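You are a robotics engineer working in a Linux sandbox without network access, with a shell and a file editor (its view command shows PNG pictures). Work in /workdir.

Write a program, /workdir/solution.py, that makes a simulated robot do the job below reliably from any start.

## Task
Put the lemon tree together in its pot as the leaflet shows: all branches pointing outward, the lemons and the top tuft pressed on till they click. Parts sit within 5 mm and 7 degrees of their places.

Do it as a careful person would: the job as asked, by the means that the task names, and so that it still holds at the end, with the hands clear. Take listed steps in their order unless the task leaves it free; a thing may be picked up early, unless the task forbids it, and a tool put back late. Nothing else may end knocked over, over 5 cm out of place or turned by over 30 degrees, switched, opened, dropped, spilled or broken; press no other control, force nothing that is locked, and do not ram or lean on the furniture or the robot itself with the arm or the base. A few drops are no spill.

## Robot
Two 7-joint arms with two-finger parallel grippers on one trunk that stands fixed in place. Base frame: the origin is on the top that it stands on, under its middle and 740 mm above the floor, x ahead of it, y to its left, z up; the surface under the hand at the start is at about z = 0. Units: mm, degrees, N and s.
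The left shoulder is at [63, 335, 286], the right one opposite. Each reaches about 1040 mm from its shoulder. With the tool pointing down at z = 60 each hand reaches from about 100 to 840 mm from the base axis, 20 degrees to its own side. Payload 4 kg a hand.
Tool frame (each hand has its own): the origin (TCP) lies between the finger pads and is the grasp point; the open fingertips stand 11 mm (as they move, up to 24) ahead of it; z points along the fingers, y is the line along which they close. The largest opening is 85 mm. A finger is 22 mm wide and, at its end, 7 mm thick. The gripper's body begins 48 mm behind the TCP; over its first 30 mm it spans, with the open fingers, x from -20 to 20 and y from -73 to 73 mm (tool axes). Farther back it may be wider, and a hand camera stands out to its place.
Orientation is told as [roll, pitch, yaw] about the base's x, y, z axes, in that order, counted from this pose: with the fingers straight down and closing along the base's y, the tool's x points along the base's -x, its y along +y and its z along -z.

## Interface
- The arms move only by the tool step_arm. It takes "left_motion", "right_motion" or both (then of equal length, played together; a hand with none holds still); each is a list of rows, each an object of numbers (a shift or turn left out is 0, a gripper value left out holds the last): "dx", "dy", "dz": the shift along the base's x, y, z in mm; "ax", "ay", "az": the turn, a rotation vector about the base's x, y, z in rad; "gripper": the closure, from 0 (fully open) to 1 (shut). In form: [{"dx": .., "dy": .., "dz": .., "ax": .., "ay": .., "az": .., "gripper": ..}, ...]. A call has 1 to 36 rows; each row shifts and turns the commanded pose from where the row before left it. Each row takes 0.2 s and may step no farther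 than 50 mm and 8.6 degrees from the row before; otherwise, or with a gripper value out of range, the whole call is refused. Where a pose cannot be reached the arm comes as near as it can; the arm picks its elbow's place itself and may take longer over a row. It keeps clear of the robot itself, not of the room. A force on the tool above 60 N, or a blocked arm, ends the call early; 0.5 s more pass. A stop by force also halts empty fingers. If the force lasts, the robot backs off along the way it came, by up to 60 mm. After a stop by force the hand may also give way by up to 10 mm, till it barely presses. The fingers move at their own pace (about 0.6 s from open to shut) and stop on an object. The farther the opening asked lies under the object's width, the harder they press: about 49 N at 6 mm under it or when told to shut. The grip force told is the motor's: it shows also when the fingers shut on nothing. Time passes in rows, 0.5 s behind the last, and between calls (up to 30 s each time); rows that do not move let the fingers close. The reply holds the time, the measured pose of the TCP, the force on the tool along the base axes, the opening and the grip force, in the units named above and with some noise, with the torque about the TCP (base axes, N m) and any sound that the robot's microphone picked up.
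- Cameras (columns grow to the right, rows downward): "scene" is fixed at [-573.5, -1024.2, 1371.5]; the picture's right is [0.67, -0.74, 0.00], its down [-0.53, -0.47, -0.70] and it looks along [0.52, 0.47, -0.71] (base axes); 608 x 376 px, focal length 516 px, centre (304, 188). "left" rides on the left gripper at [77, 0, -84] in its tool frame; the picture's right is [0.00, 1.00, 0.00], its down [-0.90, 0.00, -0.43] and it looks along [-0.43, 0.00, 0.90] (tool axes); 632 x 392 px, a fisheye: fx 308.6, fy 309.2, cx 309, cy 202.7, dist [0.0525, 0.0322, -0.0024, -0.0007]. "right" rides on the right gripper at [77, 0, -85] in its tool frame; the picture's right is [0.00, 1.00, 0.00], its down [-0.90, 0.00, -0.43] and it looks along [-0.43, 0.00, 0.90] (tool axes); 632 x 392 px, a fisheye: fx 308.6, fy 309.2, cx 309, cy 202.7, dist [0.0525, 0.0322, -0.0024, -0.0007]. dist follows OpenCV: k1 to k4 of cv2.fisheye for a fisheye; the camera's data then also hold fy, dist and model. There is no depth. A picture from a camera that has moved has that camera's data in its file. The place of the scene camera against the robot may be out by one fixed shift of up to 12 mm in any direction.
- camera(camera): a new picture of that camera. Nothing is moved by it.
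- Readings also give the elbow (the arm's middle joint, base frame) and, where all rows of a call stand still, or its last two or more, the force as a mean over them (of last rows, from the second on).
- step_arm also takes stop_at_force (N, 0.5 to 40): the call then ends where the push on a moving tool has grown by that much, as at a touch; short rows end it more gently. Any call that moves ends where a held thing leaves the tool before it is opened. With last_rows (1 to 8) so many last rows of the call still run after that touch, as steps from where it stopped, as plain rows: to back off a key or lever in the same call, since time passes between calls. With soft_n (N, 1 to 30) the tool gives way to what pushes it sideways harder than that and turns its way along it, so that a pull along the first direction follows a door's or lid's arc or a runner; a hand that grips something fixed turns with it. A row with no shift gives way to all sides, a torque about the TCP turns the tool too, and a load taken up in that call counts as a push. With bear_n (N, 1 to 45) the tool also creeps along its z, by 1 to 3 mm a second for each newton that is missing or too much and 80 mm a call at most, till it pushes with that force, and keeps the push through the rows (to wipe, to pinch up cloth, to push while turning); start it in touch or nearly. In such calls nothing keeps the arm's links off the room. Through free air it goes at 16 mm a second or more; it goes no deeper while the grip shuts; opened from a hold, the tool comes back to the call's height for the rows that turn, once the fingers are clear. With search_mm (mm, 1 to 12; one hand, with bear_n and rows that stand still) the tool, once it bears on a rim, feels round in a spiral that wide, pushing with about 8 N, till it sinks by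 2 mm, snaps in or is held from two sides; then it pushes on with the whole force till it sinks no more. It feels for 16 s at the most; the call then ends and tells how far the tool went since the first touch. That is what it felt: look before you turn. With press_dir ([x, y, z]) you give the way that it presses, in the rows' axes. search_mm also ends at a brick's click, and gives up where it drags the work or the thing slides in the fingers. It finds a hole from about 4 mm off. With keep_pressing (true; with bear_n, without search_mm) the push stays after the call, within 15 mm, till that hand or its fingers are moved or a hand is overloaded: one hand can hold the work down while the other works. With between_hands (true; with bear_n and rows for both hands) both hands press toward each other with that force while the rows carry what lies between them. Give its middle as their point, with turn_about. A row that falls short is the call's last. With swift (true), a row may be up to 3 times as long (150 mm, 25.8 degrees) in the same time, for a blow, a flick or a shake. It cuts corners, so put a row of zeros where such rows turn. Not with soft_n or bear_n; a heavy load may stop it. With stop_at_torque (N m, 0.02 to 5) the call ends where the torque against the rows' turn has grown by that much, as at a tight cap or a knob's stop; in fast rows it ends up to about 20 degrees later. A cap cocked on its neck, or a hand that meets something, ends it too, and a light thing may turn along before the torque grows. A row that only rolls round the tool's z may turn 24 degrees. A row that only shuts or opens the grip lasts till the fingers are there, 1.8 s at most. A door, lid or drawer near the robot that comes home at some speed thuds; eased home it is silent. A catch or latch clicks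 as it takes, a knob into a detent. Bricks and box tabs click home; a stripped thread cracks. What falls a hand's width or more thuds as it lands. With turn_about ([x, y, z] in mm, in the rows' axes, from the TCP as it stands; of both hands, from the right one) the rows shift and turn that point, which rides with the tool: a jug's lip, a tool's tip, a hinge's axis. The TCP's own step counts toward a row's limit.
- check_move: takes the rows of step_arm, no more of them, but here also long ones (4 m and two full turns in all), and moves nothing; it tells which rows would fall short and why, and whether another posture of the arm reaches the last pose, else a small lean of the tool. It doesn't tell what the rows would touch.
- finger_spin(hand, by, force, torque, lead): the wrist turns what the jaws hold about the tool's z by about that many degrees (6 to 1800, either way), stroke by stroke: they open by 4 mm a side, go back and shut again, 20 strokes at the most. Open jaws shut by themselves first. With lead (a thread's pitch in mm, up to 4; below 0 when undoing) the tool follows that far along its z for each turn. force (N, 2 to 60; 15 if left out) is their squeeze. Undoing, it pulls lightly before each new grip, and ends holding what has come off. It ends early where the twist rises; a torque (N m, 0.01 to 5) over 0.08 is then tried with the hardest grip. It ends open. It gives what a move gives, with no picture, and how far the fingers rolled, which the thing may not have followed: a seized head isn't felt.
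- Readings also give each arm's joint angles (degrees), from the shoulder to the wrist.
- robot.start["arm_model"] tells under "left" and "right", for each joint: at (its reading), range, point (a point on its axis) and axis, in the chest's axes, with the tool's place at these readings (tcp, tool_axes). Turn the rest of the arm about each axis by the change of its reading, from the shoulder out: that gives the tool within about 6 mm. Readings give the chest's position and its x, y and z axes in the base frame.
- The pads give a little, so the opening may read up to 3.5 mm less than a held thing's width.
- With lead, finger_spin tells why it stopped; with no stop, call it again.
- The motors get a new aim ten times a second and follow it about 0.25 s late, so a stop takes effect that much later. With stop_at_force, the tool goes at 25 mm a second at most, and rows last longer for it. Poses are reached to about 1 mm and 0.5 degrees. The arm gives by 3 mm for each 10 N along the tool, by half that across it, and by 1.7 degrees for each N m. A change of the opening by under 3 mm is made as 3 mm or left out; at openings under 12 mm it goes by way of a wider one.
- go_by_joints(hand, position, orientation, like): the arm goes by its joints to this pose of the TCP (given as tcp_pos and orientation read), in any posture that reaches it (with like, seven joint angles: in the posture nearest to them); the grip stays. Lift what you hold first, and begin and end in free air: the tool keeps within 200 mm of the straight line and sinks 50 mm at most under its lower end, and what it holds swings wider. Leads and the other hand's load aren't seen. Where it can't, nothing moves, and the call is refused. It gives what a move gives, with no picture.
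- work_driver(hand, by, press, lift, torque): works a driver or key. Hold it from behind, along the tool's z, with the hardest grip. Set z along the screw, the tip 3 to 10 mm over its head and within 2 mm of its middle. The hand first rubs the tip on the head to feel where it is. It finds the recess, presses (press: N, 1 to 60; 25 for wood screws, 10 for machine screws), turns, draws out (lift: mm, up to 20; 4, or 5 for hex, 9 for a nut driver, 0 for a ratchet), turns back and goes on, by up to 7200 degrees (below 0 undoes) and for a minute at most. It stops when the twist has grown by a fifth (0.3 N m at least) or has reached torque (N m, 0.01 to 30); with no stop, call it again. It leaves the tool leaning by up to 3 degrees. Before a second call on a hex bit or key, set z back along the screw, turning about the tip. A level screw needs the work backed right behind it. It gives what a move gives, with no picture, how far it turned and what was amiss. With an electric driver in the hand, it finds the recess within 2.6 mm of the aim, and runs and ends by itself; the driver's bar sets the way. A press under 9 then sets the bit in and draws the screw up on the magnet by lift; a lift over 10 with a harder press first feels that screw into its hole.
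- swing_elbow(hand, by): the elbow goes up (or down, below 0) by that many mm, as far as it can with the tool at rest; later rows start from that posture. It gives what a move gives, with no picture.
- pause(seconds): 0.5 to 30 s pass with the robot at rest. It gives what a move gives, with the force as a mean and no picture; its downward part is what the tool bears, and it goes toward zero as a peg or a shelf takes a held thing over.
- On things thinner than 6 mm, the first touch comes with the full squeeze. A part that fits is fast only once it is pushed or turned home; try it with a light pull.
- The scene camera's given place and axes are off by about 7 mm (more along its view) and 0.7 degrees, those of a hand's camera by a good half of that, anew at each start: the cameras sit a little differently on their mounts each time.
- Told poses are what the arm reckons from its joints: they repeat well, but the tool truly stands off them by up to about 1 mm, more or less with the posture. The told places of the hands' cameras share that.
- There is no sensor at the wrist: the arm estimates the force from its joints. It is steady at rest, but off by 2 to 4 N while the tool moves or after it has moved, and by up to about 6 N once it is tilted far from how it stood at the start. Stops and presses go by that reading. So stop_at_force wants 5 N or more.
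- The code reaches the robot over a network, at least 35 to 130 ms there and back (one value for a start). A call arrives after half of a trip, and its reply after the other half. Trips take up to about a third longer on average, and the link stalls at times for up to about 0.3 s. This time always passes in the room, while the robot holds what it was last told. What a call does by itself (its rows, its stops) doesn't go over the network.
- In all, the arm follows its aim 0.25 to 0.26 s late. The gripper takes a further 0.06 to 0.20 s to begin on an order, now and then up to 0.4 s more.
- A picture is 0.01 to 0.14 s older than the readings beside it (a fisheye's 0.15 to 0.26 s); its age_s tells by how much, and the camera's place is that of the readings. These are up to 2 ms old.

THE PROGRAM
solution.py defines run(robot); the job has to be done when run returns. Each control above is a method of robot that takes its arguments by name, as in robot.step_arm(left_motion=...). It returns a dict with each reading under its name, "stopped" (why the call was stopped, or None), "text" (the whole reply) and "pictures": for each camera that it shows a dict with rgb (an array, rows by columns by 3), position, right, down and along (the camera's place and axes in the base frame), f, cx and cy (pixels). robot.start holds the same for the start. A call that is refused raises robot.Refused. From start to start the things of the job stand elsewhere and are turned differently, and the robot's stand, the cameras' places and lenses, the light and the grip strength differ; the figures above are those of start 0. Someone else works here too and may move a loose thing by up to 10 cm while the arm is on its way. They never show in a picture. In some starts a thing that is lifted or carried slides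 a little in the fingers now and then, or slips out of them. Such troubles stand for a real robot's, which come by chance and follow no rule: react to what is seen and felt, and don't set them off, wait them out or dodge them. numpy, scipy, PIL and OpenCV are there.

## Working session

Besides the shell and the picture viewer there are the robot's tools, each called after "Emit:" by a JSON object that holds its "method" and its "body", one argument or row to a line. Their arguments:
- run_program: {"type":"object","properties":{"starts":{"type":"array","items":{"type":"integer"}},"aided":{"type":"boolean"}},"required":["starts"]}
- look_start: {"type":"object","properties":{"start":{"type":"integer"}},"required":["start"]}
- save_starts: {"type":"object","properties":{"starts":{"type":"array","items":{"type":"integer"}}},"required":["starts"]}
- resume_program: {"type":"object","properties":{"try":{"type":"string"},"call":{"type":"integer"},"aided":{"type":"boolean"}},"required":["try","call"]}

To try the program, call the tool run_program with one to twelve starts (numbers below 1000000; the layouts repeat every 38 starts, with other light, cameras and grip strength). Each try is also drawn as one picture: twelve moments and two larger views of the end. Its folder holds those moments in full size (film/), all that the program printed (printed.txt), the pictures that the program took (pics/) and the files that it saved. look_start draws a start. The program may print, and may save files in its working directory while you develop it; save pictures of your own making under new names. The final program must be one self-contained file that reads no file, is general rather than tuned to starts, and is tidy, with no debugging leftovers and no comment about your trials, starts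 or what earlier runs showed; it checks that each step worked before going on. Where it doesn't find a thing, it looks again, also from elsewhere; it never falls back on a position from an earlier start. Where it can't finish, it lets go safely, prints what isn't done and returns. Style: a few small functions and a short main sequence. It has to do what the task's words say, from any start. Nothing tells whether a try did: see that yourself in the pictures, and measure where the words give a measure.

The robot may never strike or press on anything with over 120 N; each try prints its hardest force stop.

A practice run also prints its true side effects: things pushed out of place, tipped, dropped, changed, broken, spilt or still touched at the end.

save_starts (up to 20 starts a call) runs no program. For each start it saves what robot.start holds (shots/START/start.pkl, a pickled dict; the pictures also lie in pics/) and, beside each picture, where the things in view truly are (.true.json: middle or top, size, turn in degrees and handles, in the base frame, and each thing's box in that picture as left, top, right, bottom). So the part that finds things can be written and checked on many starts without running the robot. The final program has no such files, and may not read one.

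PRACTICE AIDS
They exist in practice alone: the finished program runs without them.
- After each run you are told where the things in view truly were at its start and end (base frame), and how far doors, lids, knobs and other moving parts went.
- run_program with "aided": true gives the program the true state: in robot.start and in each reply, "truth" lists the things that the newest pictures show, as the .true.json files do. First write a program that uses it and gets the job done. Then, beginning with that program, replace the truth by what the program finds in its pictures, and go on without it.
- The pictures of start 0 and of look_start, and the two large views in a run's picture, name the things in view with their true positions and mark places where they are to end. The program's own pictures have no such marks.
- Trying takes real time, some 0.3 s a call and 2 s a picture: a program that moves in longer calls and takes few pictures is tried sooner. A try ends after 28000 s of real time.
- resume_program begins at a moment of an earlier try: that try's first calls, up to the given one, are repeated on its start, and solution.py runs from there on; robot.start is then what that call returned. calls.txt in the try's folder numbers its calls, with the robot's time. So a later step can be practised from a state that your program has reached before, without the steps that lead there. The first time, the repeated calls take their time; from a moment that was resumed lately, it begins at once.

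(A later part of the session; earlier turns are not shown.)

```bash
cd /workdir && cat src/s40_cell.py src/s45_colour.py src/s55_find.py
```

```text
from s35_body import *


# ---------------------------------------------------------------- the robot and what it knows

def squeeze(kind):
    """What the pads do to a part, in the tool frame: a sprig is soft and gives by a quarter."""
    return np.diag([1, 0.75 if kind == "sprig" else 1, 1, 1])


class Thing:
    """A part or fixture. Its frame is in the base frame or, while it is held, in that hand's tool frame."""

    def __init__(self, kind, frame, pinned=False):
        self.kind, self.frame, self.shape = kind, frame, SHAPES[kind]
        self.hand, self.seat, self.pinned, self.clicked, self.lost = None, None, pinned, False, False
        self.lay, self.tries, self.takes = frame, 0, []

    def placed(self, tools):
        return tools[self.hand] @ self.frame if self.hand else self.frame

    def shown(self, tools):
        """Its frame in the base frame, with what a grip does to its form."""
        return tools[self.hand] @ squeeze(self.kind) @ self.frame if self.hand else self.frame

    def foot(self):
        """The frame of the end that goes into its seat, likewise."""
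        frame = squeeze(self.kind) @ self.frame if self.hand else self.frame
        return frame_from(frame[:3, 2], frame[:3, 1], frame[:3, 3])

    def middle(self):
        return apply(self.frame, self.shape.points.mean(0))


def other(hand):
    return HANDS[hand == "left"]


class Cell:
    """The robot's readings, the things around it, and its moves."""

    def __init__(self, robot):
        self.robot, self.reading, self.rng = robot, robot.start, np.random.default_rng(1)
        self.arms = {hand: Arm(robot.start["arm_model"][hand], robot.start["chest position"]) for hand in HANDS}
        self.mounts, self.whites, self.ahead = {hand: np.eye(4) for hand in HANDS}, {}, {hand: [] for hand in HANDS}
        self.things, self.tried, self.corner = [], [], np.array([720, 690.0])

    def call(self, control, **arguments):
        try:
            self.reading = getattr(self.robot, control)(**arguments)
        except self.robot.Refused as refusal:
            raise NoWay(f"{control} was refused: {refusal}") from None
        for hand in filter(self.held, HANDS):
            self.held(hand).clicked |= "snap" in str(self.reading.get("heard"))
            if self.width(hand) < 3:
                part = self.let_go(hand)
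                part.lost = True
                raise Setback(f"the {part.kind} slipped out")
        return self.reading["stopped"]

    def let_go(self, hand):
        part = self.held(hand)
        part.frame, part.hand = part.placed(self.tools()), None
        return part

    def tool(self, hand):
        rot = Rotation.from_euler("xyz", self.reading[hand + "_orientation"], degrees=True).as_matrix()
        return pose(rot @ DOWN, self.reading[hand + "_tcp_pos"])

    def tools(self):
        return {hand: self.tool(hand) for hand in HANDS}

    def joints(self, hand):
        return np.radians(self.reading[hand + "_joint angles"])

    def width(self, hand):
        return float(np.clip(self.reading[hand + "_grip_width"], 0, 85))

    def force(self, hand):
        return np.array(self.reading[hand + "_contact_force"])

    def all(self, kind):
        return [thing for thing in self.things if thing.kind == kind]

    def seated(self, *kinds):
        return [thing for thing in self.things if thing.kind in kinds and thing.seat]

    def loose(self, *kinds):
        return [thing for thing in self.things if thing.kind in kinds and not (thing.seat or thing.hand)]

    def held(self, hand):
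        return next((thing for thing in self.things if thing.hand == hand), None)

    def free_hands(self):
        return [hand for hand in HANDS if not self.held(hand)]

    def load(self, hand):
        """The balls that ride on a tool: its hand and what that holds."""
        thing = self.held(hand)
        return np.concatenate([hand_balls(self.width(hand))] + ([carry(thing.frame, thing.shape.balls)] if thing else []))

    def body(self, hand, q=None):
        links, tool = link_balls(self.arms[hand], self.joints(hand) if q is None else q)
        return np.concatenate([links, carry(tool, self.load(hand))], -2)

    def space(self, hand, without=(), alone=False, later=()):
        """What this hand's arm has to keep clear of: with the other arm as it is and will later be, or alone."""
        points = [apply(thing.frame, thing.shape.points) for thing in self.things if not thing.hand and thing not in without]
        balls = [POLE] + [column_balls(arm) for arm in self.arms.values()]
        balls += [] if alone else [self.body(other(hand), q) for q in (None, *later)]
        return Space(np.concatenate(points), np.concatenate(balls), self.corner)

    def snap(self, hand):
        self.call("pause", seconds=0.5)
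        picture = self.robot.camera(camera=hand)["pictures"][hand]
        return Shot(picture, hand, self.tools(), robot_balls(self.arms, {h: (self.joints(h), self.width(h)) for h in HANDS}), self.mounts)

    def rows(self, hand, rows, **options):
        return self.call("step_arm", **{hand + "_motion": rows}, **options)

    def glide(self, hand, target, pace=30.0, **options):
        """Moves the tool straight to the target, at this many mm a row; tells why it stopped, if it did."""
        step, twist = gap(self.tool(hand), target)
        count = int(np.clip(np.ceil(max(np.linalg.norm(step) / pace, np.degrees(np.linalg.norm(twist)) / 6)), 1, 36))
        row = dict(zip(("dx", "dy", "dz", "ax", "ay", "az"), (np.r_[step, twist] / count).tolist()))
        return self.rows(hand, [row] * count, **options)

    def settle(self, hand, target, pace, **options):
        """Glides to the target, and once more for what is left, as a stretched arm lags; tells why it stopped, if it did."""
        stop = self.glide(hand, target, pace, **options)
        if stop or sum(apart(self.tool(hand), target)) < 1.5:
            return stop
        self.call("pause", seconds=0.5)
        return self.glide(hand, target, 2, **options)

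    def grip(self, hand, width):
        self.rows(hand, [{"gripper": float(np.clip(1 - width / 85, 0, 1))}])

    def travel(self, hand, postures):
        """Takes the arm to the first of these postures on a clear way; the other arm makes room for all of them."""
        if min(ball_gap(self.body(hand, q), self.body(other(hand))) for q in postures) > ROBOT_ROOM + 5:
            with contextlib.suppress(NoWay):
                return self.follow(hand, postures[0])
        if self.held(other(hand)):
            raise NoWay(f"no clear way for the {hand} arm")
        self.park(other(hand), postures)
        self.follow(hand, postures[0])

    def follow(self, hand, goal):
        arm = self.arms[hand]
        for attempt in range(4):
            way = route(arm, self.space(hand), self.load(hand), self.joints(hand), goal, self.rng, attempt == 0)
            if way is None:
                break
            with contextlib.suppress(NoWay):
                for a, b in zip(way, way[1:]):
                    for q in legs(arm, a, b):
                        self.swing(hand, q)
                return
        raise NoWay(f"no clear way for the {hand} arm")

    def swing(self, hand, q, splits=2):
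        """One move by the joints, made in halves if the arm refuses it."""
        tool = self.arms[hand].chain(q)[2]
        angles = Rotation.from_matrix(tool[:3, :3] @ DOWN).as_euler("xyz", degrees=True)
        try:
            stop = self.call("go_by_joints", hand=hand, position=tool[:3, 3].tolist(), orientation=angles.tolist(),
                             like=np.degrees(q).tolist())
        except NoWay:
            if not splits:
                raise
            self.swing(hand, (self.joints(hand) + q) / 2, splits - 1)
            return self.swing(hand, q, splits - 1)
        if stop or apart(self.tool(hand), tool)[0] > 10:
            raise Setback(f"the {hand} arm did not arrive: {stop}")
        if abs(self.joints(hand) - q).max() > 0.5:
            raise NoWay(f"the {hand} arm took another posture")

    def park(self, hand, later=()):
        """Draws the arm back, high over its own side of the table and clear of the other's later postures."""
        arm, space, load = self.arms[hand], self.space(hand, later=later), self.load(hand)
        for x, y in ((280, 420), (60, 600), (-220, 420), (380, 200)):
            tools = shift([x, SIDES[hand] * y, 440]) @ turn(Z, np.arange(0, 360, 30)) @ pose(DOWN)
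            q, cost = posture_costs(arm, tools, self.joints(hand))
            q = q.reshape(-1, 7)[np.argsort(cost, None)[:min(40, np.isfinite(cost).sum())]]
            for posture in q[space.arm_gap(arm, q, load) > 30][:1] if len(q) else ():
                with contextlib.suppress(NoWay):
                    return self.follow(hand, posture)
        raise NoWay(f"no room to park the {hand} arm")
from s40_cell import *


# ---------------------------------------------------------------- colours

# Log odds, as quadratic forms in a pixel's hue and brightness beside the table's.
COLOUR_MODEL = [[0.3, 7.2, -1.3, -3.5, 3.2, -3.4, 1.1, 1.0, -3.0, -2.3],      # bark
                [1.1, -5.3, -0.5, -2.3, 2.4, -1.1, 0.8, 2.4, 0.5, -0.2],      # leaf
                [-0.9, -2.3, 1.5, 4.0, 1.1, -0.2, -1.0, 2.3, 0.6, -0.2],      # peel
                [0.0, 4.2, 4.6, 2.5, -9.9, 8.4, 4.1, -0.6, -0.8, 0.7],        # rack wood
                [-4.4, -2.3, 7.2, -2.6, -6.6, -5.8, -2.3, -0.2, -2.4, -3.1],  # moss
                [6.4, -2.4, -2.6, 1.6, -5.2, 1.1, -0.4, 2.6, 1.4, 2.9],       # white, grey and black
                [-1.7, 7.8, -4.8, 0.1, 9.3, -2.1, -4.5, -6.6, 3.3, 0.8],      # red floor boards
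                [-0.8, -7.0, -4.1, 0.3, 5.7, 3.1, 2.2, -1.0, 0.3, 1.3]]       # teal paint


def table_white(shots):
    """The colour of the grey table in these pictures."""
    pixels = []
    for shot in shots:
        ground = shot.ground(CELL)
        middle = (abs(ground[..., :2] - (280, 20)) < (280, 400)).all(-1) & (shot.robot_depth > 5e3)
        pixels.append(shot.rgb[::CELL, ::CELL][middle])
    pixels = np.concatenate(pixels).astype(float)
    tint = np.ptp(np.log(pixels + 4), axis=1)
    pixels = pixels[tint < np.median(tint) + 0.03]
    return np.median(pixels[pixels.sum(1) > np.median(pixels.sum(1))], 0)


def paint(shot, white):
    """Gives a picture a map for each colour, of how likely each pixel shows it, and a map of darkness."""
    red, green, blue = np.log(cv2.GaussianBlur(np.float32(shot.rgb), (0, 0), 0.7) / np.float32(white) + 0.04).transpose(2, 0, 1)
    light = (red + green + blue) / 3
    terms = itertools.combinations_with_replacement([light * 0 + 1, 4 * (red - green), 4 * np.minimum(green - blue, 1.5), light], 2)
    odds = np.tensordot(np.float32(COLOUR_MODEL), np.array([a * b for a, b in terms]), 1)
    odds = np.exp(odds - odds.max(0))
    maps = np.r_[odds[:DARK] / odds.sum(0), -1.2 * light[None]]
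    # A lemon's shiny rim is as pale as wood.
    wide = np.ones((19, 19), np.uint8)
    maps[PEEL] += cv2.morphologyEx(maps[WOOD], cv2.MORPH_TOPHAT, wide) * cv2.dilate(maps[PEEL], wide)
    shot.maps = np.clip((maps + 0.6) * SHADES, 0, 255).astype(np.uint8)
    shot.cell_maps = np.array([cv2.blur(layer, (CELL, CELL))[::CELL, ::CELL] for layer in maps])
from s45_colour import *


# ---------------------------------------------------------------- finding things

GRID = 5
KIT = {"thick trunk": 1, "branch": 4, "lemon": 4, "thin trunk": 1, "tuft": 1, "sprig": 4}


def views_of(shots, depths, points, layers):
    """Sums over the pictures of the layers' values at these points, and how many pictures show each."""
    sums = counts = 0
    for shot, depth in zip(shots, depths):
        pixels, dist = shot.project(points, shot.camera.astype(np.float32))
        seen = visible(shot, pixels, dist, depth, 0)
        sums, counts = sums + layers(shot)[(..., *cells_of(shot, pixels))] * seen, counts + seen
    return sums, counts


def find_leaflet(shots):
    """The leaflet, by its nine drawings; it always stands at the same place on the table, by the far wall."""
    places = np.stack(np.meshgrid(np.arange(-120.0, 71, 5), np.arange(-100, 700, 5), 0), -1)
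    y, rise, aside, above = np.meshgrid((-135, 0, 135), (52, 140, 228), (0, -42, 42), (-10, 0, 10), indexing="ij")
    points = np.stack([568 + (rise + above) / 2, y + aside, (rise + above) * 0.866], -1) + places.reshape(-1, 1, 1, 1, 1, 3)
    sums, counts = views_of(shots, [shot.robot_depth for shot in shots], points, lambda shot: shot.cell_maps[DARK])
    dark = sums.sum(-1) / np.maximum(counts.sum(-1), 1)
    paper = dark[..., 1:].max(-1)
    contrast = (np.clip(dark[..., 0] - paper, -0.1, 0.3) - np.clip(paper - 0.1, 0, 0.2)) * counts.any(-1).all(-1)
    scores = ndimage.uniform_filter(contrast.sum((1, 2)).reshape(places.shape[:2]), 3)
    return Thing("leaflet", shift(places.reshape(-1, 3)[np.argmax(scores)]))


def table_of(things):
    """The lowest and the highest corner of the room over the table in which things may lie."""
    return apply(next(thing for thing in things if thing.kind == "leaflet").frame, [[-70, -935, 0], [775, 345, 135]])


def open_view(shot, things):
    """How far each cell of a picture sees: to 0 where it shows a known part or looks past the table."""
    low, high = table_of(things)
    ground = shot.ground(CELL)[..., :2]
    parts, lemons = (depth_map(shot, [thing for thing in things if thing.kind in kinds]) for kinds in (KIT, ["lemon"]))
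    taken = np.where(shot.cell_maps[PEEL] > 0.6, lemons, parts) < shot.robot_depth
    taken |= (ground[..., 0] < low[0]) | (ground[..., 1] < low[1]) | (ground[..., 1] > high[1])
    return np.where(taken, 0, depth_map(shot, [thing for thing in things if thing.kind not in KIT]))


class Evidence:
    """For the cells of a box, how far the pictures agree that each holds each colour."""

    def __init__(self, shots, depths, low, high):
        self.low = np.asarray(low, float)
        axes = [np.arange(a, b + 1, GRID, dtype=np.float32) for a, b in zip(low, high)]
        self.grid = np.zeros((DARK, *map(len, axes)), np.float32)
        for k, z in enumerate(axes[2]):
            cells = np.stack(np.broadcast_arrays(axes[0][:, None], axes[1], z), -1)
            sums, counts = views_of(shots, depths, cells, lambda shot: shot.cell_maps[:DARK])
            self.grid[..., k] = sums / (counts + 0.8)

    def peaks(self, colour, count):
        grid = ndimage.gaussian_filter(self.grid[colour], 0.7)
        cells = np.argwhere((grid > 0.25) & (grid >= 0.93 * ndimage.maximum_filter(grid, 3)))
        places = self.low + GRID * cells[np.argsort(-grid[tuple(cells.T)])]
        return places[np.sort(thin_out(places, 9))[:count]]

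    def score(self, shape, frames):
        points, colours, weights = shape.probes
        places = apply(frames.astype(np.float32), points)
        cells = np.clip(((places - self.low) / GRID + 0.5).astype(int), 0, np.array(self.grid.shape[1:]) - 1)
        sunk = np.maximum(0, -places[..., weights > 0, 2].min(-1))
        return self.grid[colours, cells[..., 0], cells[..., 1], cells[..., 2]] @ weights - 0.03 * sunk


def level(shots, things, z):
    low, high = table_of(things)
    return Evidence(shots, [open_view(shot, things) for shot in shots], (*low[:2], z), (*high[:2], z))


def find_racks(shots, things, mount=play(0, 0)):
    """The two wooden racks, as the largest patches of wood at their height."""
    evidence, racks = level(shots, things, 30), []
    wood = (evidence.grid[[WOOD, PEEL], ..., 0].sum(0) > 0.45).astype(np.uint8)
    wood = cv2.morphologyEx(cv2.morphologyEx(wood, cv2.MORPH_OPEN, np.ones((5, 5))), cv2.MORPH_CLOSE, np.ones((7, 7)))
    patches = ndimage.label(wood)[0]
    for patch in np.argsort(-np.bincount(patches.ravel())[1:])[:2] + 1:
        centre, size, angle = cv2.minAreaRect(np.argwhere(patches == patch).astype(np.float32))
        racks.append(Thing("rack", shift(np.r_[evidence.low[:2] + GRID * np.array(centre), 0]) @ turn(Z, angle + 90 * (size[0] < size[1]))))
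    fit(shots, dict.fromkeys(racks, play((10, 10, 0), (0, 0, 5))), things + racks, 10, mount=mount)
    return racks


def find_moss(shots, things):
    """The place on the table under the largest patch of green at the height of the pot's moss."""
    evidence = level(shots, things, 74)
    moss = ndimage.gaussian_filter(evidence.grid[MOSS, ..., 0], 7)
    return np.r_[evidence.low[:2] + GRID * np.array(np.unravel_index(np.argmax(moss), moss.shape)), 0]


def find_pot(shots, things):
    """The empty pot; its turn is that of the square socket."""
    turns = shift(find_moss(shots, things)) @ turn(Z, np.arange(0, 90, 18))
    return best_fit(shots, Thing("pot", turns[0]), things, turns, play((8, 8, 0), (0, 0, 15)), 12)


def best_fit(shots, thing, things, frames, slack, reach, loyalty=0.0):
    """Fits a thing from each of these poses and leaves it at the one that agrees best, with a loyalty to the first one's turn."""
    tried = []
    for thing.frame in frames:
        head_start = loyalty * (apart(thing.frame, frames[0])[1] < 1)
        fit(shots, {thing: slack}, things, reach)
        tried.append((agreement(shots, thing, things)[0] + head_start, thing.frame))
    thing.frame = max(tried, key=lambda entry: entry[0])[1]
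    return thing


def climb(evidence, shape, frames, pivot, scale, rng):
    """Shakes these poses, ever more gently, into better agreement with the evidence."""
    for size in 0.8 ** np.arange(9):
        changes = rng.normal(size=(len(frames), 24, 6)) * scale * size
        changes[:, 0] = 0
        middles = apply(frames, pivot)[:, None]
        tries = pose(spin(changes[..., 3:]), middles + changes[..., :3]) @ shift(-middles) @ frames[:, None]
        frames = tries[np.arange(len(frames)), np.argmax(evidence.score(shape, tries), 1)]
    return frames


def distinct(kind, frames, pivot, mm, turned):
    """These poses without the ones that are close to an earlier one."""
    axes = [0, 2] if kind in ("branch", "sprig") else [] if kind == "lemon" else [2]
    keys = np.c_[apply(frames, pivot) / mm, frames[:, :3, axes].reshape(len(frames), -1) / turned]
    keep = np.ones(len(frames), bool)
    for i, key in enumerate(keys):
        if keep[i]:
            keep[i + 1:] &= abs(keys[i + 1:] - key).max(1) > 1
    return frames[keep]


def guesses(evidence, kind, pinned, rng):
    """Poses at which the evidence speaks for a part: standing on a rack's pin, or lying anyhow."""
    shape = SHAPES[kind]
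    core = np.concatenate(shape.cores[min(shape.cores)])
    pivot = core[np.argmin(np.linalg.norm(core - core.mean(0), axis=1))]
    frames = [np.zeros((0, 4, 4))]
    for peak in evidence.peaks(min(shape.cores), 400):
        tries = (shift([*peak[:2], 30]) @ turn(Z, np.arange(0, 120, 15)) if pinned
                 else pose(Rotation.random(1000, rng).as_matrix(), peak) @ shift(-pivot))
        scores = evidence.score(shape, tries)
        best = np.argsort(-scores)[:1 if pinned else 4]
        frames.append(tries[best[scores[best] > 0.12]])
    frames = np.concatenate(frames)
    if len(frames):
        frames = distinct(kind, frames[np.argsort(-evidence.score(shape, frames))], pivot, 12, 0.45)[:400]
        frames = climb(evidence, shape, frames, pivot, play((4, 4, 0), (0, 0, 9)) if pinned else play(4, 12), rng)
        scores = evidence.score(shape, frames)
        frames = distinct(kind, frames[np.argsort(-scores)], pivot, 14, 0.5)[:(scores > 0.2).sum()]
    return frames[:120]


def loose_play(thing):
    return play((5, 5, 0.2), (0.1, 0.1, 15)) if thing.pinned else play(5, 12)


class Offer:
    """A guess at a part, with the cells that it covers in each picture and how well they have its colours."""

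    def __init__(self, part, shots, depths, fitted=False):
        self.part, self.fitted, self.prints = part, fitted, {}
        points = apply(part.frame, part.shape.points[::1 if fitted else 2])
        colours = part.shape.colours[::1 if fitted else 2]
        for shot, depth in zip(shots, depths):
            if shot.inside(shot.project(points[::40])[0]).any():
                pixels, dist = shot.project(points)
                seen = visible(shot, pixels, dist, depth, 3) & (colours < DARK)
                cells = np.ravel_multi_index(cells_of(shot, pixels[seen]), depth.shape)
                likely = shot.cell_maps.reshape(-1, depth.size)[colours[seen], cells]
                order = np.argsort(-likely)
                cells, first = np.unique(cells[order], return_index=True)
                self.prints[shot] = cells, likely[order][first]

    def gain(self, free):
        return sum((likely - 0.4) @ free[shot][cells] for shot, (cells, likely) in self.prints.items())

    def area(self):
        return 1 + sum(len(cells) for cells, _ in self.prints.values())

    def promise(self, free):
        return self.gain(free) * (1.1 if self.part.pinned else 1) + (0 if self.fitted else 0.12 * self.area())


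def crosses(part, things):
    """Whether a part would lie in the same place as one of the known parts."""
    known = [apply(thing.frame, thing.shape.points) for thing in things if thing.kind in KIT and not thing.hand]
    return bool(known) and (cKDTree(np.concatenate(known)).query(apply(part.frame, part.shape.points))[0] < 4).mean() > 0.3


def find_parts(shots, things, kinds, rng, box=None, hints=()):
    """Those of the wanted parts that the pictures show besides the known things; the best explanations come first."""
    depths = [open_view(shot, things) for shot in shots]
    evidence = Evidence(shots, depths, *(box or table_of(things)))
    offers = [Offer(Thing(kind, frame, pinned), shots, depths) for kind in dict.fromkeys(kinds)
              for pinned in {False, kind in ("lemon", "tuft")} for frame in guesses(evidence, kind, pinned, rng)]
    offers += [Offer(hint, shots, depths) for hint in hints]
    free, found, kinds = {shot: np.ones(depths[0].size, bool) for shot in shots}, [], list(kinds)
    while offers:
        offer = max(offers, key=lambda entry: entry.promise(free))
        offers.remove(offer)
        if not offer.fitted:
            fit(list(offer.prints), {offer.part: loose_play(offer.part)}, things + found)
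            offers.append(Offer(offer.part, shots, depths, True))
        elif offer.gain(free) > 0.1 * offer.area() and not crosses(offer.part, things):
            found.append(offer.part)
            kinds.remove(offer.part.kind)
            for shot, (cells, _) in offer.prints.items():
                free[shot][cells] = False
        offers = [entry for entry in offers if entry.part.kind in kinds and entry.gain(free) > -0.03 * entry.area()]
    return found
```

```bash
cd /workdir && cat src/s60_look.py src/s65_plan.py
```

```text
from s55_find import *


# ---------------------------------------------------------------- going to look

def share_in_sight(space, eye, points):
    """The share of these points that nothing hides from the eye."""
    rays = unit(eye - points)[:, None]
    marks = points[:, None] + np.arange(9, np.linalg.norm(eye - points[0]), 3.0)[:, None] * rays
    hidden = (space.tree.query(marks, distance_upper_bound=2.2)[0] < 2.2).any(1)
    return 1 - (hidden | (ball_gap(np.concatenate([marks, 0 * marks[..., :1]], -1), space.balls) < 0)).mean()


def share_in_frame(cameras, points):
    """For each camera pose, the share of the points that lie in the picture above the fingers."""
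    local = apply(inv(cameras), points)
    across, down = np.degrees(np.arctan2(local[..., :2], local[..., 2:])).transpose(2, 0, 1)
    return ((abs(across) < 47) & (down > -30) & (down < np.where(abs(across) < 15, 25, 7))).mean(-1)


def viewpoint(cell, hand, points, distance, dislike, laziness):
    """A posture from which the hand's camera sees the points, and its cost. dislike rates the camera's bearings."""
    arm, target, count = cell.arms[hand], np.mean(points, 0), 4000
    bearings = unit(cell.rng.normal(size=(count, 3)))
    bearings[:, 2] = abs(bearings[:, 2])
    stretch = cell.rng.uniform(0, 1, count) ** 2
    places = target + (distance * (1 + 0.7 * stretch))[:, None] * bearings
    cameras = frame_from(-bearings, cell.rng.normal(size=(count, 3)), places) @ turn(X, -6)
    cost = dislike(bearings) + 2.5 * stretch + 6 * (1 - share_in_frame(cameras, points))
    tools, alone = cameras @ inv(CAMERA), not cell.held(other(hand))
    space, scene = cell.space(hand, alone=alone, later=cell.ahead[other(hand)]), cell.space(hand, alone=alone)
    load, best = cell.load(hand) if cell.held(hand) else hand_balls(85), (None, np.inf)
    for batch in np.array_split(np.argsort(cost), 25)[:20]:
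        if cost[batch[0]] + 1 >= best[1]:
            break
        total = cost[batch] + posture_costs(arm, tools[batch], cell.joints(hand), laziness)[1].min(1)
        batch, total = batch[total < best[1]], total[total < best[1]]
        clear = space.gap(carry(tools[batch], load), 20) > 18
        for bound, i in sorted(zip(total[clear], batch[clear])):
            if bound >= best[1]:
                break
            hidden = 8 * (1 - share_in_sight(scene, places[i], points))
            found = bound + hidden < best[1] and clear_posture(arm, space, tools[i, None], cell.joints(hand), laziness)
            if found and cost[i] + hidden + found[1] < best[1]:
                best = found[0][0], cost[i] + hidden + found[1]
    return best


def look(cell, hands, points, distance, dislike):
    """Takes a picture of the points with the hand that gets the better view or, if the way is barred, a nearer one."""
    for far, laziness in ((1, 1), (1.15, 3), (1.3, 10), (1.6, 1), (1.8, 5)):
        choices = [(*viewpoint(cell, hand, points, far * distance, dislike, laziness), hand) for hand in hands]
        q, _, hand = min(choices, key=lambda choice: choice[1])
        if q is not None:
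            with contextlib.suppress(NoWay):
                cell.travel(hand, [q])
                if not cell.held(hand) and cell.width(hand) < 80:
                    cell.grip(hand, 85)
                return take(cell, hand)
    raise NoWay("no place to look from")


def take(cell, hand):
    shot = cell.snap(hand)
    paint(shot, cell.whites[hand])
    return shot


def near_to(bearing, degrees):
    """A dislike that grows as bearings leave this one."""
    return lambda bearings: (np.degrees(np.arccos(np.clip(bearings @ unit(bearing), -1, 1))) / degrees) ** 2


def across_from(shots, target, rise=50):
    """A dislike of bearings near those of earlier pictures, and of those far from this many degrees of rise."""
    earlier = unit([shot.camera[:3, 3] - target for shot in shots]).reshape(-1, 3)
    return lambda bearings: (4 * ((bearings @ earlier.T) ** 4).max(1, initial=0)
                             + ((np.degrees(np.arcsin(bearings[:, 2])) - rise) / 18) ** 2)


def look_around(cell, points, distance, count, shots=(), hands=HANDS):
    """So many more pictures of the points, each from another side."""
    shots = list(shots)
    for _ in range(count):
        shots.append(look(cell, hands, points, distance, across_from(shots, points.mean(0))))
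    return shots


def overview(cell, leaflet, stray=0.0):
    """Pictures of the whole table from above, their bearings straying by so much."""
    shots = []
    for row, aside in enumerate((200, -40, -280, -520, -750)):
        y = leaflet.frame[1, 3] + aside
        for x, lean in ((560, -0.3), (350, 0), (130, 0.3))[::-1 if row % 2 else 1]:
            bearing = (lean, -y / 2500, 1) + stray * cell.rng.normal(size=3) * (1, 1, 0)
            with contextlib.suppress(NoWay):
                shots.append(look(cell, [HANDS[int(y < 0)]], np.array([[x + 150 * lean, y * 0.93, 150.0]]), 250, near_to(bearing, 10)))
    return shots


def survey(cell):
    """The first pictures of the table; the leaflet is found first, as it tells where the table stands."""
    cell.whites = cell.whites or {hand: table_white([cell.snap(hand)]) for hand in HANDS}
    shots = [look(cell, ["left"], np.array([[650, y - 170, 170.0], [650, y + 170, 170]]), 340, near_to((-1, -lean, 1), 10))
             for y, lean in ((230, 0), (430, 0.3))]
    leaflet = find_leaflet(shots)
    cell.corner, cell.things[0].frame = apply(leaflet.frame, WALLS)[:2], shift(leaflet.frame[0, 3] * X)
    shots += overview(cell, leaflet)
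    cell.whites = {hand: table_white([shot for shot in shots if shot.hand == hand]) for hand in HANDS}
    for shot in shots:
        paint(shot, cell.whites[shot.hand])
    return shots, leaflet


def calibrate(cell, shots):
    """Finds how the cameras really sit on the hands, from the things that stand at known heights."""
    fixed = [thing for thing in cell.things if thing.kind in ("pot", "rack") or thing.pinned]
    for reach in (6, 3):
        fit(shots, dict.fromkeys(fixed, play((4, 4, 0), (0, 0, 4))), cell.things, reach, mount=play((3, 3, 5), 0.3))


def unseen_kinds(cell):
    return [kind for kind, count in KIT.items() for _ in range(count - len(cell.all(kind)))]


def get_to_know(cell):
    """Finds the fixtures and the parts, and calibrates the cameras. Till then the arms keep over all that may lie about."""
    cell.things = [Thing("unseen", shift(-70 * X))]
    shots, leaflet = survey(cell)
    things = [leaflet] + find_racks(shots, [leaflet], play((4, 4, 7), 0.4))
    pot = find_pot(shots, things)
    things += [pot] + find_parts(shots, things + [pot], ["lemon"] * 4, cell.rng)
    cell.things += things
    for hand in HANDS:
        shots += look_around(cell, apply(pot.frame @ POT_SOCKET, [[0, 0, 70.0]]), 150, 3, hands=[hand])
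    cell.things = things
    calibrate(cell, shots)
    leaflet.frame = find_leaflet(shots[:8]).frame
    cell.corner = apply(leaflet.frame, WALLS)[:2]
    if min(agreement(some, pot, things)[0] for some in (shots[-6:-3], shots[-3:])) < 0.5:
        raise Setback("the pot is not where it was")
    for _ in range(2):
        if unseen_kinds(cell):
            cell.things += find_parts(shots, cell.things, unseen_kinds(cell), cell.rng)
from s60_look import *


# ---------------------------------------------------------------- grasps and seats

# Where a part may be held: middle, axis, width and cost.
HOLDS = {"thick trunk": [((0, 0, 66.5), Z, 47.5, 0), ((0, 0, 26), Z, 21, 0.5)],
         "thin trunk": [((0, 0, 54.7), Z, 41.6, 0), ((0, 0, 80), Z, 12.2, 1), ((0, 0, 14), Z, 15.3, 1)],
         "branch": [((x, 0, 34), X, 11.2, abs(x - 24) / 20) for x in (16, 24, 34, 44)],
         "sprig": [((14, 0, 41.1), (0.88, 0, 0.47), 9.5, 0.6), ((21, 0, 44.2), (0.93, 0, 0.37), 9.5, 0),
                   ((29, 0, 47.1), (0.95, 0, 0.32), 9.5, 0.3)],
         "lemon": [((0, 0, 29), Z, 44.6, 0)],
         "tuft": [((0, 0, 16), Z, 15.8, 0)]}
# The square pegs serve as holds while a part passes from hand to hand.
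PEGS = {"thick trunk": ((0, 0, -18), Z, 14, 0), "thin trunk": ((0, 0, -9), Z, 10, 0),
        "branch": ((0, 0, 11), Z, 7.8, 0), "sprig": ((0, 0, 11), Z, 7.8, 0)}
UPRIGHT = {"branch": turn(Y, 8), "sprig": turn(Y, 20)}
OPENING = 16
HOVER = 11
ANY_TURN = turn(Z, np.arange(0, 360, 30))
# What takes a part, the part's frames there, and how deep it goes in.
SEATS = {"thick trunk": ("pot", quarter_turns(POT_SOCKET), 33.5),
         "branch": ("thick trunk", BRANCH_SOCKETS @ shift(-20 * Z), 20),
         "lemon": ("branch", LEMON_SEAT @ ANY_TURN, 12.8),
         "thin trunk": ("thick trunk", quarter_turns(THIN_SOCKET @ shift(2.3 * Z)), 19.7),
         "tuft": ("thin trunk", TUFT_SEAT @ ANY_TURN, 14),
         "sprig": ("thin trunk", SPRIG_SOCKETS @ shift(-20 * Z), 20)}
Goal = collections.namedtuple("Goal", "owner frame cost")
Grasps = collections.namedtuple("Grasps", "frames widths costs by_peg")


def finger_room(surface, tools, width):
    """For each tool pose, the least gap between the hand at this opening and a surface."""
    balls = carry(tools, hand_balls(width))
    return (surface.query(balls[..., :3], distance_upper_bound=25)[0] - balls[..., 3]).min(-1)


@functools.cache
def grasps(kind):
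    """Tool poses in a part's frame that hold it and touch it nowhere else."""
    surface, rows = cKDTree(SHAPES[kind].points), []
    for hold in filter(None, [*HOLDS[kind], PEGS.get(kind)]):
        middle, axis, width, cost = hold
        by_peg = hold is PEGS.get(kind)
        fine = kind == "sprig" and not by_peg
        roll, pitch = (v.ravel() for v in np.meshgrid(np.arange(0, 360, 15), np.arange(0, 360, 7.5 if fine else 15)))
        # A peg or a curved stem that is gripped askew rolls flat between the pads.
        skew = abs(wrap(roll, 90)) / 15 * (by_peg or kind in UPRIGHT)
        edgewise = (abs(wrap(roll, 180)) > 45) * (kind in UPRIGHT and not by_peg)
        for bite, shallow in ((15, 0), (8, 1), (4.5, 3))[:2 + (width < 16)]:
            frames = frame_from(axis, Y, middle) @ turn(Z, roll) @ turn(Y, pitch) @ shift((bite - finger_tip(width)) * Z)
            good = skew < (1.5 if kind in UPRIGHT else 0.5)
            for opening, back, need in ((3, 0, -0.5), (OPENING, 0, 3), (OPENING, 14, 3), (OPENING, 28, 3)):
                good[good] = finger_room(surface, frames[good] @ shift(-back * Z), width + opening) > need
            costs = (cost + shallow + 2 * skew + 1.5 * edgewise)[good]
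            rows.append((frames[good], np.full(len(costs), width), costs, np.full(len(costs), by_peg)))
    return Grasps(*map(np.concatenate, zip(*rows)))


def seats(cell, kind):
    """The free places for a part on the tree."""
    host, frames, _ = SEATS[kind]
    taken = [thing.frame[:3, 3] for thing in cell.seated(kind)]
    return [Goal(owner, frame, 0) for owner in cell.all(host) if owner.seat or host == "pot" for frame in frames
            if all(np.linalg.norm((owner.frame @ frame)[:3, 3] - place) > 12 for place in taken)]


def spots(cell, part):
    """Free places on the table, where a part may be stood upright, laid as it lay before or, at worst, as it is held."""
    low, high = table_of(cell.things)
    places = np.stack(np.meshgrid(np.arange(180, 541, 20), np.arange(-480, 481, 20), 0.0), -1).reshape(-1, 3)
    taken = [apply(thing.frame, thing.shape.points) for thing in cell.things if not thing.hand]
    taken += [apply(cell.all("pot")[0].frame, ring(150)), *(apply(shift(arm.shoulder), ring(80)) for arm in cell.arms.values())]
    room = cKDTree(np.concatenate(taken)[:, :2]).query(places[:, :2])[0]
    room = np.minimum(room, np.minimum(places - low, high - places)[:, 1] - 30)
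    order, goals = np.argsort(-room), []
    tilts = [(part.lay if part.hand else part.frame, 3)] + ([(UPRIGHT[part.kind], 0)] if part.kind in UPRIGHT else [])
    tilts += [(turn(Y, lean) @ pose(DOWN) @ part.frame, 12) for lean in (0, -35, 35) if part.hand]
    for tilt, cost in tilts:
        points, drop = apply(tilt, part.shape.points), 0
        if part.hand:
            fingers = carry(tilt @ inv(part.frame), hand_balls(cell.width(part.hand) + OPENING))
            drop = max(0, points[:, 2].min() - (fingers[:, 2] - fingers[:, 3]).min() + 1)
        grounded = shift(-np.r_[points[:, :2].mean(0), points[:, 2].min() - drop]) @ tilt
        goals += [Goal(None, frame, cost + drop + frame[0, 2] + 200 / max(room[i], 20))
                  for i in order[np.sort(thin_out(places[order], 150))[:3]] for frame in shift(places[i]) @ ANY_TURN @ grounded]
    return goals


def goal_pose(goal):
    return goal.owner.frame @ goal.frame if goal.owner else goal.frame


def pick_path(tool):
    """The tool's poses for a pick: waiting above, backed off, gripping, lifted."""
    backed = tool @ shift(-30 * Z)
    return np.stack([shift(30 * Z) @ backed, backed, tool, shift(55 * Z) @ tool], -3)


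def pass_path(tool):
    """The tool's poses as it takes a part from the other hand or leaves it there: waiting, backed off, gripping."""
    return tool @ shift(np.outer([-65, -30, 0], Z))


def place_path(kind, goal, grasp):
    """The tool's poses for a placing: waiting, hovering, letting go, backed off, away."""
    frame = goal_pose(goal)
    if goal.owner:
        hover = frame @ shift((SEATS[kind][2] + HOVER) * Z)
        waiting = hover @ shift((28, 0, 12) if kind == "sprig" else (0, 0, 30))
    else:
        hover, waiting = shift(20 * Z) @ frame, shift(55 * Z) @ frame
    backed = frame @ grasp @ shift(-30 * Z)
    away = shift(15 * Z) @ backed @ shift(-25 * Z)
    return np.stack([waiting @ grasp, hover @ grasp, frame @ grasp, backed, away], -3)


# ---------------------------------------------------------------- planning a part's way to its seat

PASS_COST = 6
Pick = collections.namedtuple("Pick", "cost part hand grasp width postures")
Place = collections.namedtuple("Place", "cost goal postures")
Drag = collections.namedtuple("Drag", "cost hand width path postures")
Take = collections.namedtuple("Take", "cost grasp width")


def cheapest(plans):
    return min(filter(None, plans), key=lambda plan: plan.cost, default=None)


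def path_gap(space, path, width):
    """The least gap around the opened hand along a path."""
    halves = pose(path[1:, :3, :3], (path[1:, :3, 3] + path[:-1, :3, 3]) / 2)
    return space.gap(carry(np.r_[path, halves], hand_balls(width + OPENING)), 10).min()


def crowding(gaps, need):
    return np.where(gaps > need, 12 / np.maximum(gaps, 1) - 1.2, np.inf)


def rough_costs(cell, hand, tools):
    """What the best posture for each tool pose costs, with a dislike of a hand that lies flat and of what was tried."""
    batches = np.array_split(tools, len(tools) // 1000 + 1)
    costs = np.concatenate([posture_costs(cell.arms[hand], batch)[1].min(1) for batch in batches])
    for tool in (tool for by, tool in cell.tried if by == hand):
        costs += 3 * (abs(tools - tool)[:, :3] < (0.4, 0.4, 0.4, 15)).all((1, 2))
    return costs + 4 * (tools[:, 2, 2] + 1) ** 2


class Placing:
    """Ways for a hand that holds a part to put it at one of these goals."""

    def __init__(self, cell, part, goals, need):
        self.cell, self.kind, self.goals, self.need = cell, part.kind, goals, need
        self.space, self.targets = cell.space("left", [part], alone=True), np.array([goal_pose(goal) for goal in goals])

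    def costs(self, hand, frames):
        tools = (self.targets @ frames[:, None]).reshape(-1, 4, 4)
        return rough_costs(self.cell, hand, tools).reshape(len(frames), -1) + [goal.cost for goal in self.goals]

    def guess(self, hand, rows):
        """What the first few of these grasps will cost at least."""
        known, costs = grasps(self.kind), np.full(len(rows), np.inf)
        first = np.flatnonzero(~known.by_peg[rows] | (self.goals[0].owner is None))[:max(60, 6000 // len(self.goals))]
        if len(first):
            costs[first] = self.costs(hand, known.frames[rows[first]]).min(1)
        return costs

    def plan(self, hand, grasp, width, tries=12):
        # A sprig that is squeezed edgewise has its peg bent askew.
        if self.kind == "sprig" and self.goals[0].owner and abs(grasp[1, 1]) < 0.9:
            return None
        rough, best = self.costs(hand, grasp[None])[0], None
        for i in np.argsort(rough)[:min(tries, np.isfinite(rough).sum())]:
            if best and best.cost <= rough[i]:
                break
            path = place_path(self.kind, self.goals[i], grasp)
            cost = rough[i] + crowding(path_gap(self.space, path, width), self.need)
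            if cost < (best.cost if best else np.inf):
                found = clear_posture(self.cell.arms[hand], self.space, path, self.cell.joints(hand))
                best = Place(cost, self.goals[i], found[0]) if found else best
        return best


class Passing:
    """Ways for a hand that holds a part to give it to the other, which then places it or gives it back in a better grasp."""

    def __init__(self, placing):
        self.kind, self.known, self.takes = placing.kind, grasps(placing.kind), {}
        frames, widths, costs, by_peg = self.known
        rows = np.argsort(costs + 4 * (frames[:, 2, 2] + 1) ** 2)
        for hand in HANDS:
            bounds = costs[rows] + placing.guess(hand, rows)
            plans = ((i, placing.plan(hand, frames[i], widths[i])) for i in rows[np.argsort(bounds)[:min(90, np.isfinite(bounds).sum())]])
            self.takes[hand] = sorted((Take(costs[i] + plan.cost, frames[i], widths[i]) for i, plan in plans if plan), key=lambda take: take.cost)[:40]
        spare = np.flatnonzero(by_peg & (costs == 0))[::2]
        onward = {hand: [(i, self.plan(hand, frames[i], widths[i])) for i in spare] for hand in HANDS}
        for hand in HANDS:
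            self.takes[hand] += [Take(plan.cost, frames[i], widths[i]) for i, plan in onward[hand] if plan]

    def guess(self, hand, rows):
        return PASS_COST + 1.5 * ~self.known.by_peg[rows]

    def options(self, hand, grasp, width, tried=()):
        """Yields the grasps by which the other hand can take the part from this one, the best first."""
        giver, options = carry(grasp @ shift(np.outer([0, -20], Z)), bulky_hand(width)).reshape(-1, 4), []
        for take in self.takes[other(hand)]:
            room = ball_gap(carry(take.grasp, bulky_hand(take.width)), giver)
            if room > 3:
                again = 3 * sum(sum(apart(take.grasp, earlier)) < 25 for earlier in tried)
                options.append(take._replace(cost=PASS_COST + take.cost + again + crowding(min(room, 10), 3)))
        surface = cKDTree(apply(grasp @ squeeze(self.kind) @ inv(grasp), SHAPES[self.kind].points), balanced_tree=False)
        for take in sorted(options, key=lambda take: take.cost):
            if finger_room(surface, take.grasp @ shift(np.outer([0, -14, -28], Z)), take.width + OPENING).min() > 2.5:
                yield take

    def plan(self, hand, grasp, width):
        return next(self.options(hand, grasp, width), None)


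@functools.cache
def bulky_hand(width):
    """The opened hand, with room to spare around its body."""
    balls = hand_balls(width + OPENING)
    return balls + np.outer(balls[:, 2] < -60, (0, 0, 0, 7))


def best_pick(cell, part, onward, need):
    """The best way for either hand to pick a part up so that it can then go on in this way; or None."""
    frames, widths, costs, _ = grasps(part.kind)
    space, tools, choices, best = cell.space("left", [part], alone=True), part.frame @ frames, [], None
    costs = np.where(tools[:, 2, 2] < 0.1, costs, np.inf)
    for width in np.unique(widths[np.isfinite(costs)]):
        rows = np.isfinite(costs) & (widths == width)
        costs[rows] += crowding(space.gap(carry(tools[rows], hand_balls(width + OPENING)), 10), need)
    usable = np.flatnonzero(np.isfinite(costs))
    for hand in HANDS if len(usable) else ():
        picking = costs[usable] + rough_costs(cell, hand, tools[usable])
        order = np.argsort(picking)[:np.isfinite(picking).sum()]
        choices += [(a + b, a, i, hand) for a, b, i in zip(picking[order], onward.guess(hand, usable[order]), usable[order])]
    for bound, cost, i, hand in sorted(choices)[:200]:
        if bound + 0.3 >= (best.cost if best else np.inf):
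            break
        path = pick_path(tools[i])
        found = path_gap(space, path, widths[i]) > need and clear_posture(cell.arms[hand], space, path, cell.joints(hand))
        plan = found and onward.plan(hand, frames[i], widths[i])
        if plan:
            best = cheapest([best, Pick(cost + plan.cost, part, hand, frames[i], widths[i], found[0])])
    return best


def pick_for_seat(cell, parts, need):
    """The best pick of one of these parts that leads to a seat, at once or by way of the other hand."""
    goals = seats(cell, parts[0].kind)
    best = cheapest(best_pick(cell, part, Placing(cell, part, goals, need), need) for part in parts)
    if best and best.cost < PASS_COST + 3:
        return best
    passing = Passing(Placing(cell, parts[0], goals, need))
    return cheapest([best, *(best_pick(cell, part, passing, need) for part in parts)])


def pick_for_spot(cell, parts, need):
    """The best pick of one of these parts that leads to a free spot on the table."""
    return cheapest(best_pick(cell, part, Placing(cell, part, spots(cell, part), need), need) for part in parts)


def pinches(points, space, rng, count=40000):
    """Yields tool poses and openings at which the fingers get round some of these points, and not askew."""
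    along = rng.normal(size=(count, 3)) - Z
    across = np.cross(along, Z) * rng.normal(size=(count, 1)) + 0.15 * rng.normal(size=(count, 3))
    for near in frame_from(along, across, np.maximum(rng.choice(points, count), (-1e4, -1e4, 12)))[along[:, 2] < 0]:
        x, y, z = apply(inv(near), points).T
        inner, outer = (y[(abs(x) < 8 + more) & (z < 2 + more) & (z > -28)] for more in (0, 5))
        if len(inner) > 12 and 5 < np.ptp(outer) < min(85 - OPENING, np.ptp(inner) + 3):
            width = np.ptp(outer)
            tool = near @ shift([0, outer.min() + width / 2, 6 - finger_tip(width)])
            if space.gap(carry(tool, hand_balls(width + OPENING)), 5) > 1 and path_gap(space, pass_path(tool), width) > 1:
                yield tool, width


def plan_drag(cell, part):
    """The best of some ways to pinch a part anywhere and draw it toward open ground; or None."""
    around, everything = (cell.space("left", without, alone=True) for without in ([part], []))
    low, high = table_of(cell.things)
    strokes, drags = [], []
    for way, rise in itertools.product(ring(1), (6, 36)):
        moves, end = shift(np.outer([20, 45, 70, 100], way) + rise * Z), part.middle() * (1, 1, 0) + 100 * way + 100 * Z
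        if (end > low + 50).all() and (end < high - 30).all() and around.gap(carry(moves @ part.frame, part.shape.balls)).min() > 0.5:
            strokes.append((rise / 20 - around.gap(np.r_[end, 0][None], 100) / 10, moves))
    for tool, width in itertools.islice(pinches(apply(part.frame, part.shape.points), everything, cell.rng), 40):
        for cost, moves in sorted(strokes, key=lambda stroke: stroke[0]):
            path = np.r_[pass_path(tool), moves @ tool, pass_path(moves[-1] @ tool)[:1]]
            if path_gap(around, path[2:], width) > 1:
                found = {hand: clear_posture(cell.arms[hand], everything, path, cell.joints(hand)) for hand in HANDS}
                drags += [Drag(cost + found[hand][1], hand, width, path, found[hand][0]) for hand in HANDS if found[hand]]
                break
    return cheapest(drags)


def meeting(cell, hand, takes):
    """Where the hands meet for one of these takes: the giver's postures and the taker's pick."""
    part, taker, count = cell.held(hand), other(hand), 2000
    space = cell.space(hand, alone=True)
    for take in takes:
        frames = pose(Rotation.random(count, cell.rng).as_matrix(), cell.rng.uniform((200, -300, 180), (520, 300, 450), (count, 3)))
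        tools = {hand: frames @ inv(part.frame), taker: frames @ take.grasp}
        costs = frames[:, 2, 3] / 150 + sum(posture_costs(cell.arms[h], tools[h], cell.joints(h))[1].min(1) for h in HANDS)
        for i in np.argsort(costs)[:min(80, np.isfinite(costs).sum())]:
            paths = {hand: pass_path(tools[hand][i])[::-1], taker: pass_path(tools[taker][i])}
            if min(space.gap(carry(paths[h], cell.load(h))).min() for h in HANDS) < 39:
                continue
            found = {h: clear_posture(cell.arms[h], space, paths[h], cell.joints(h)) for h in HANDS}
            if all(found.values()) and all(ball_gap(link_balls(cell.arms[h], found[h][0])[0],
                                                    cell.body(other(h), found[other(h)][0]).reshape(-1, 4)).min() > 30 for h in HANDS):
                return found[hand][0], Pick(take.cost, part, taker, take.grasp, take.width, found[taker][0])
    raise Setback(f"no place to pass the {part.kind} on")
```

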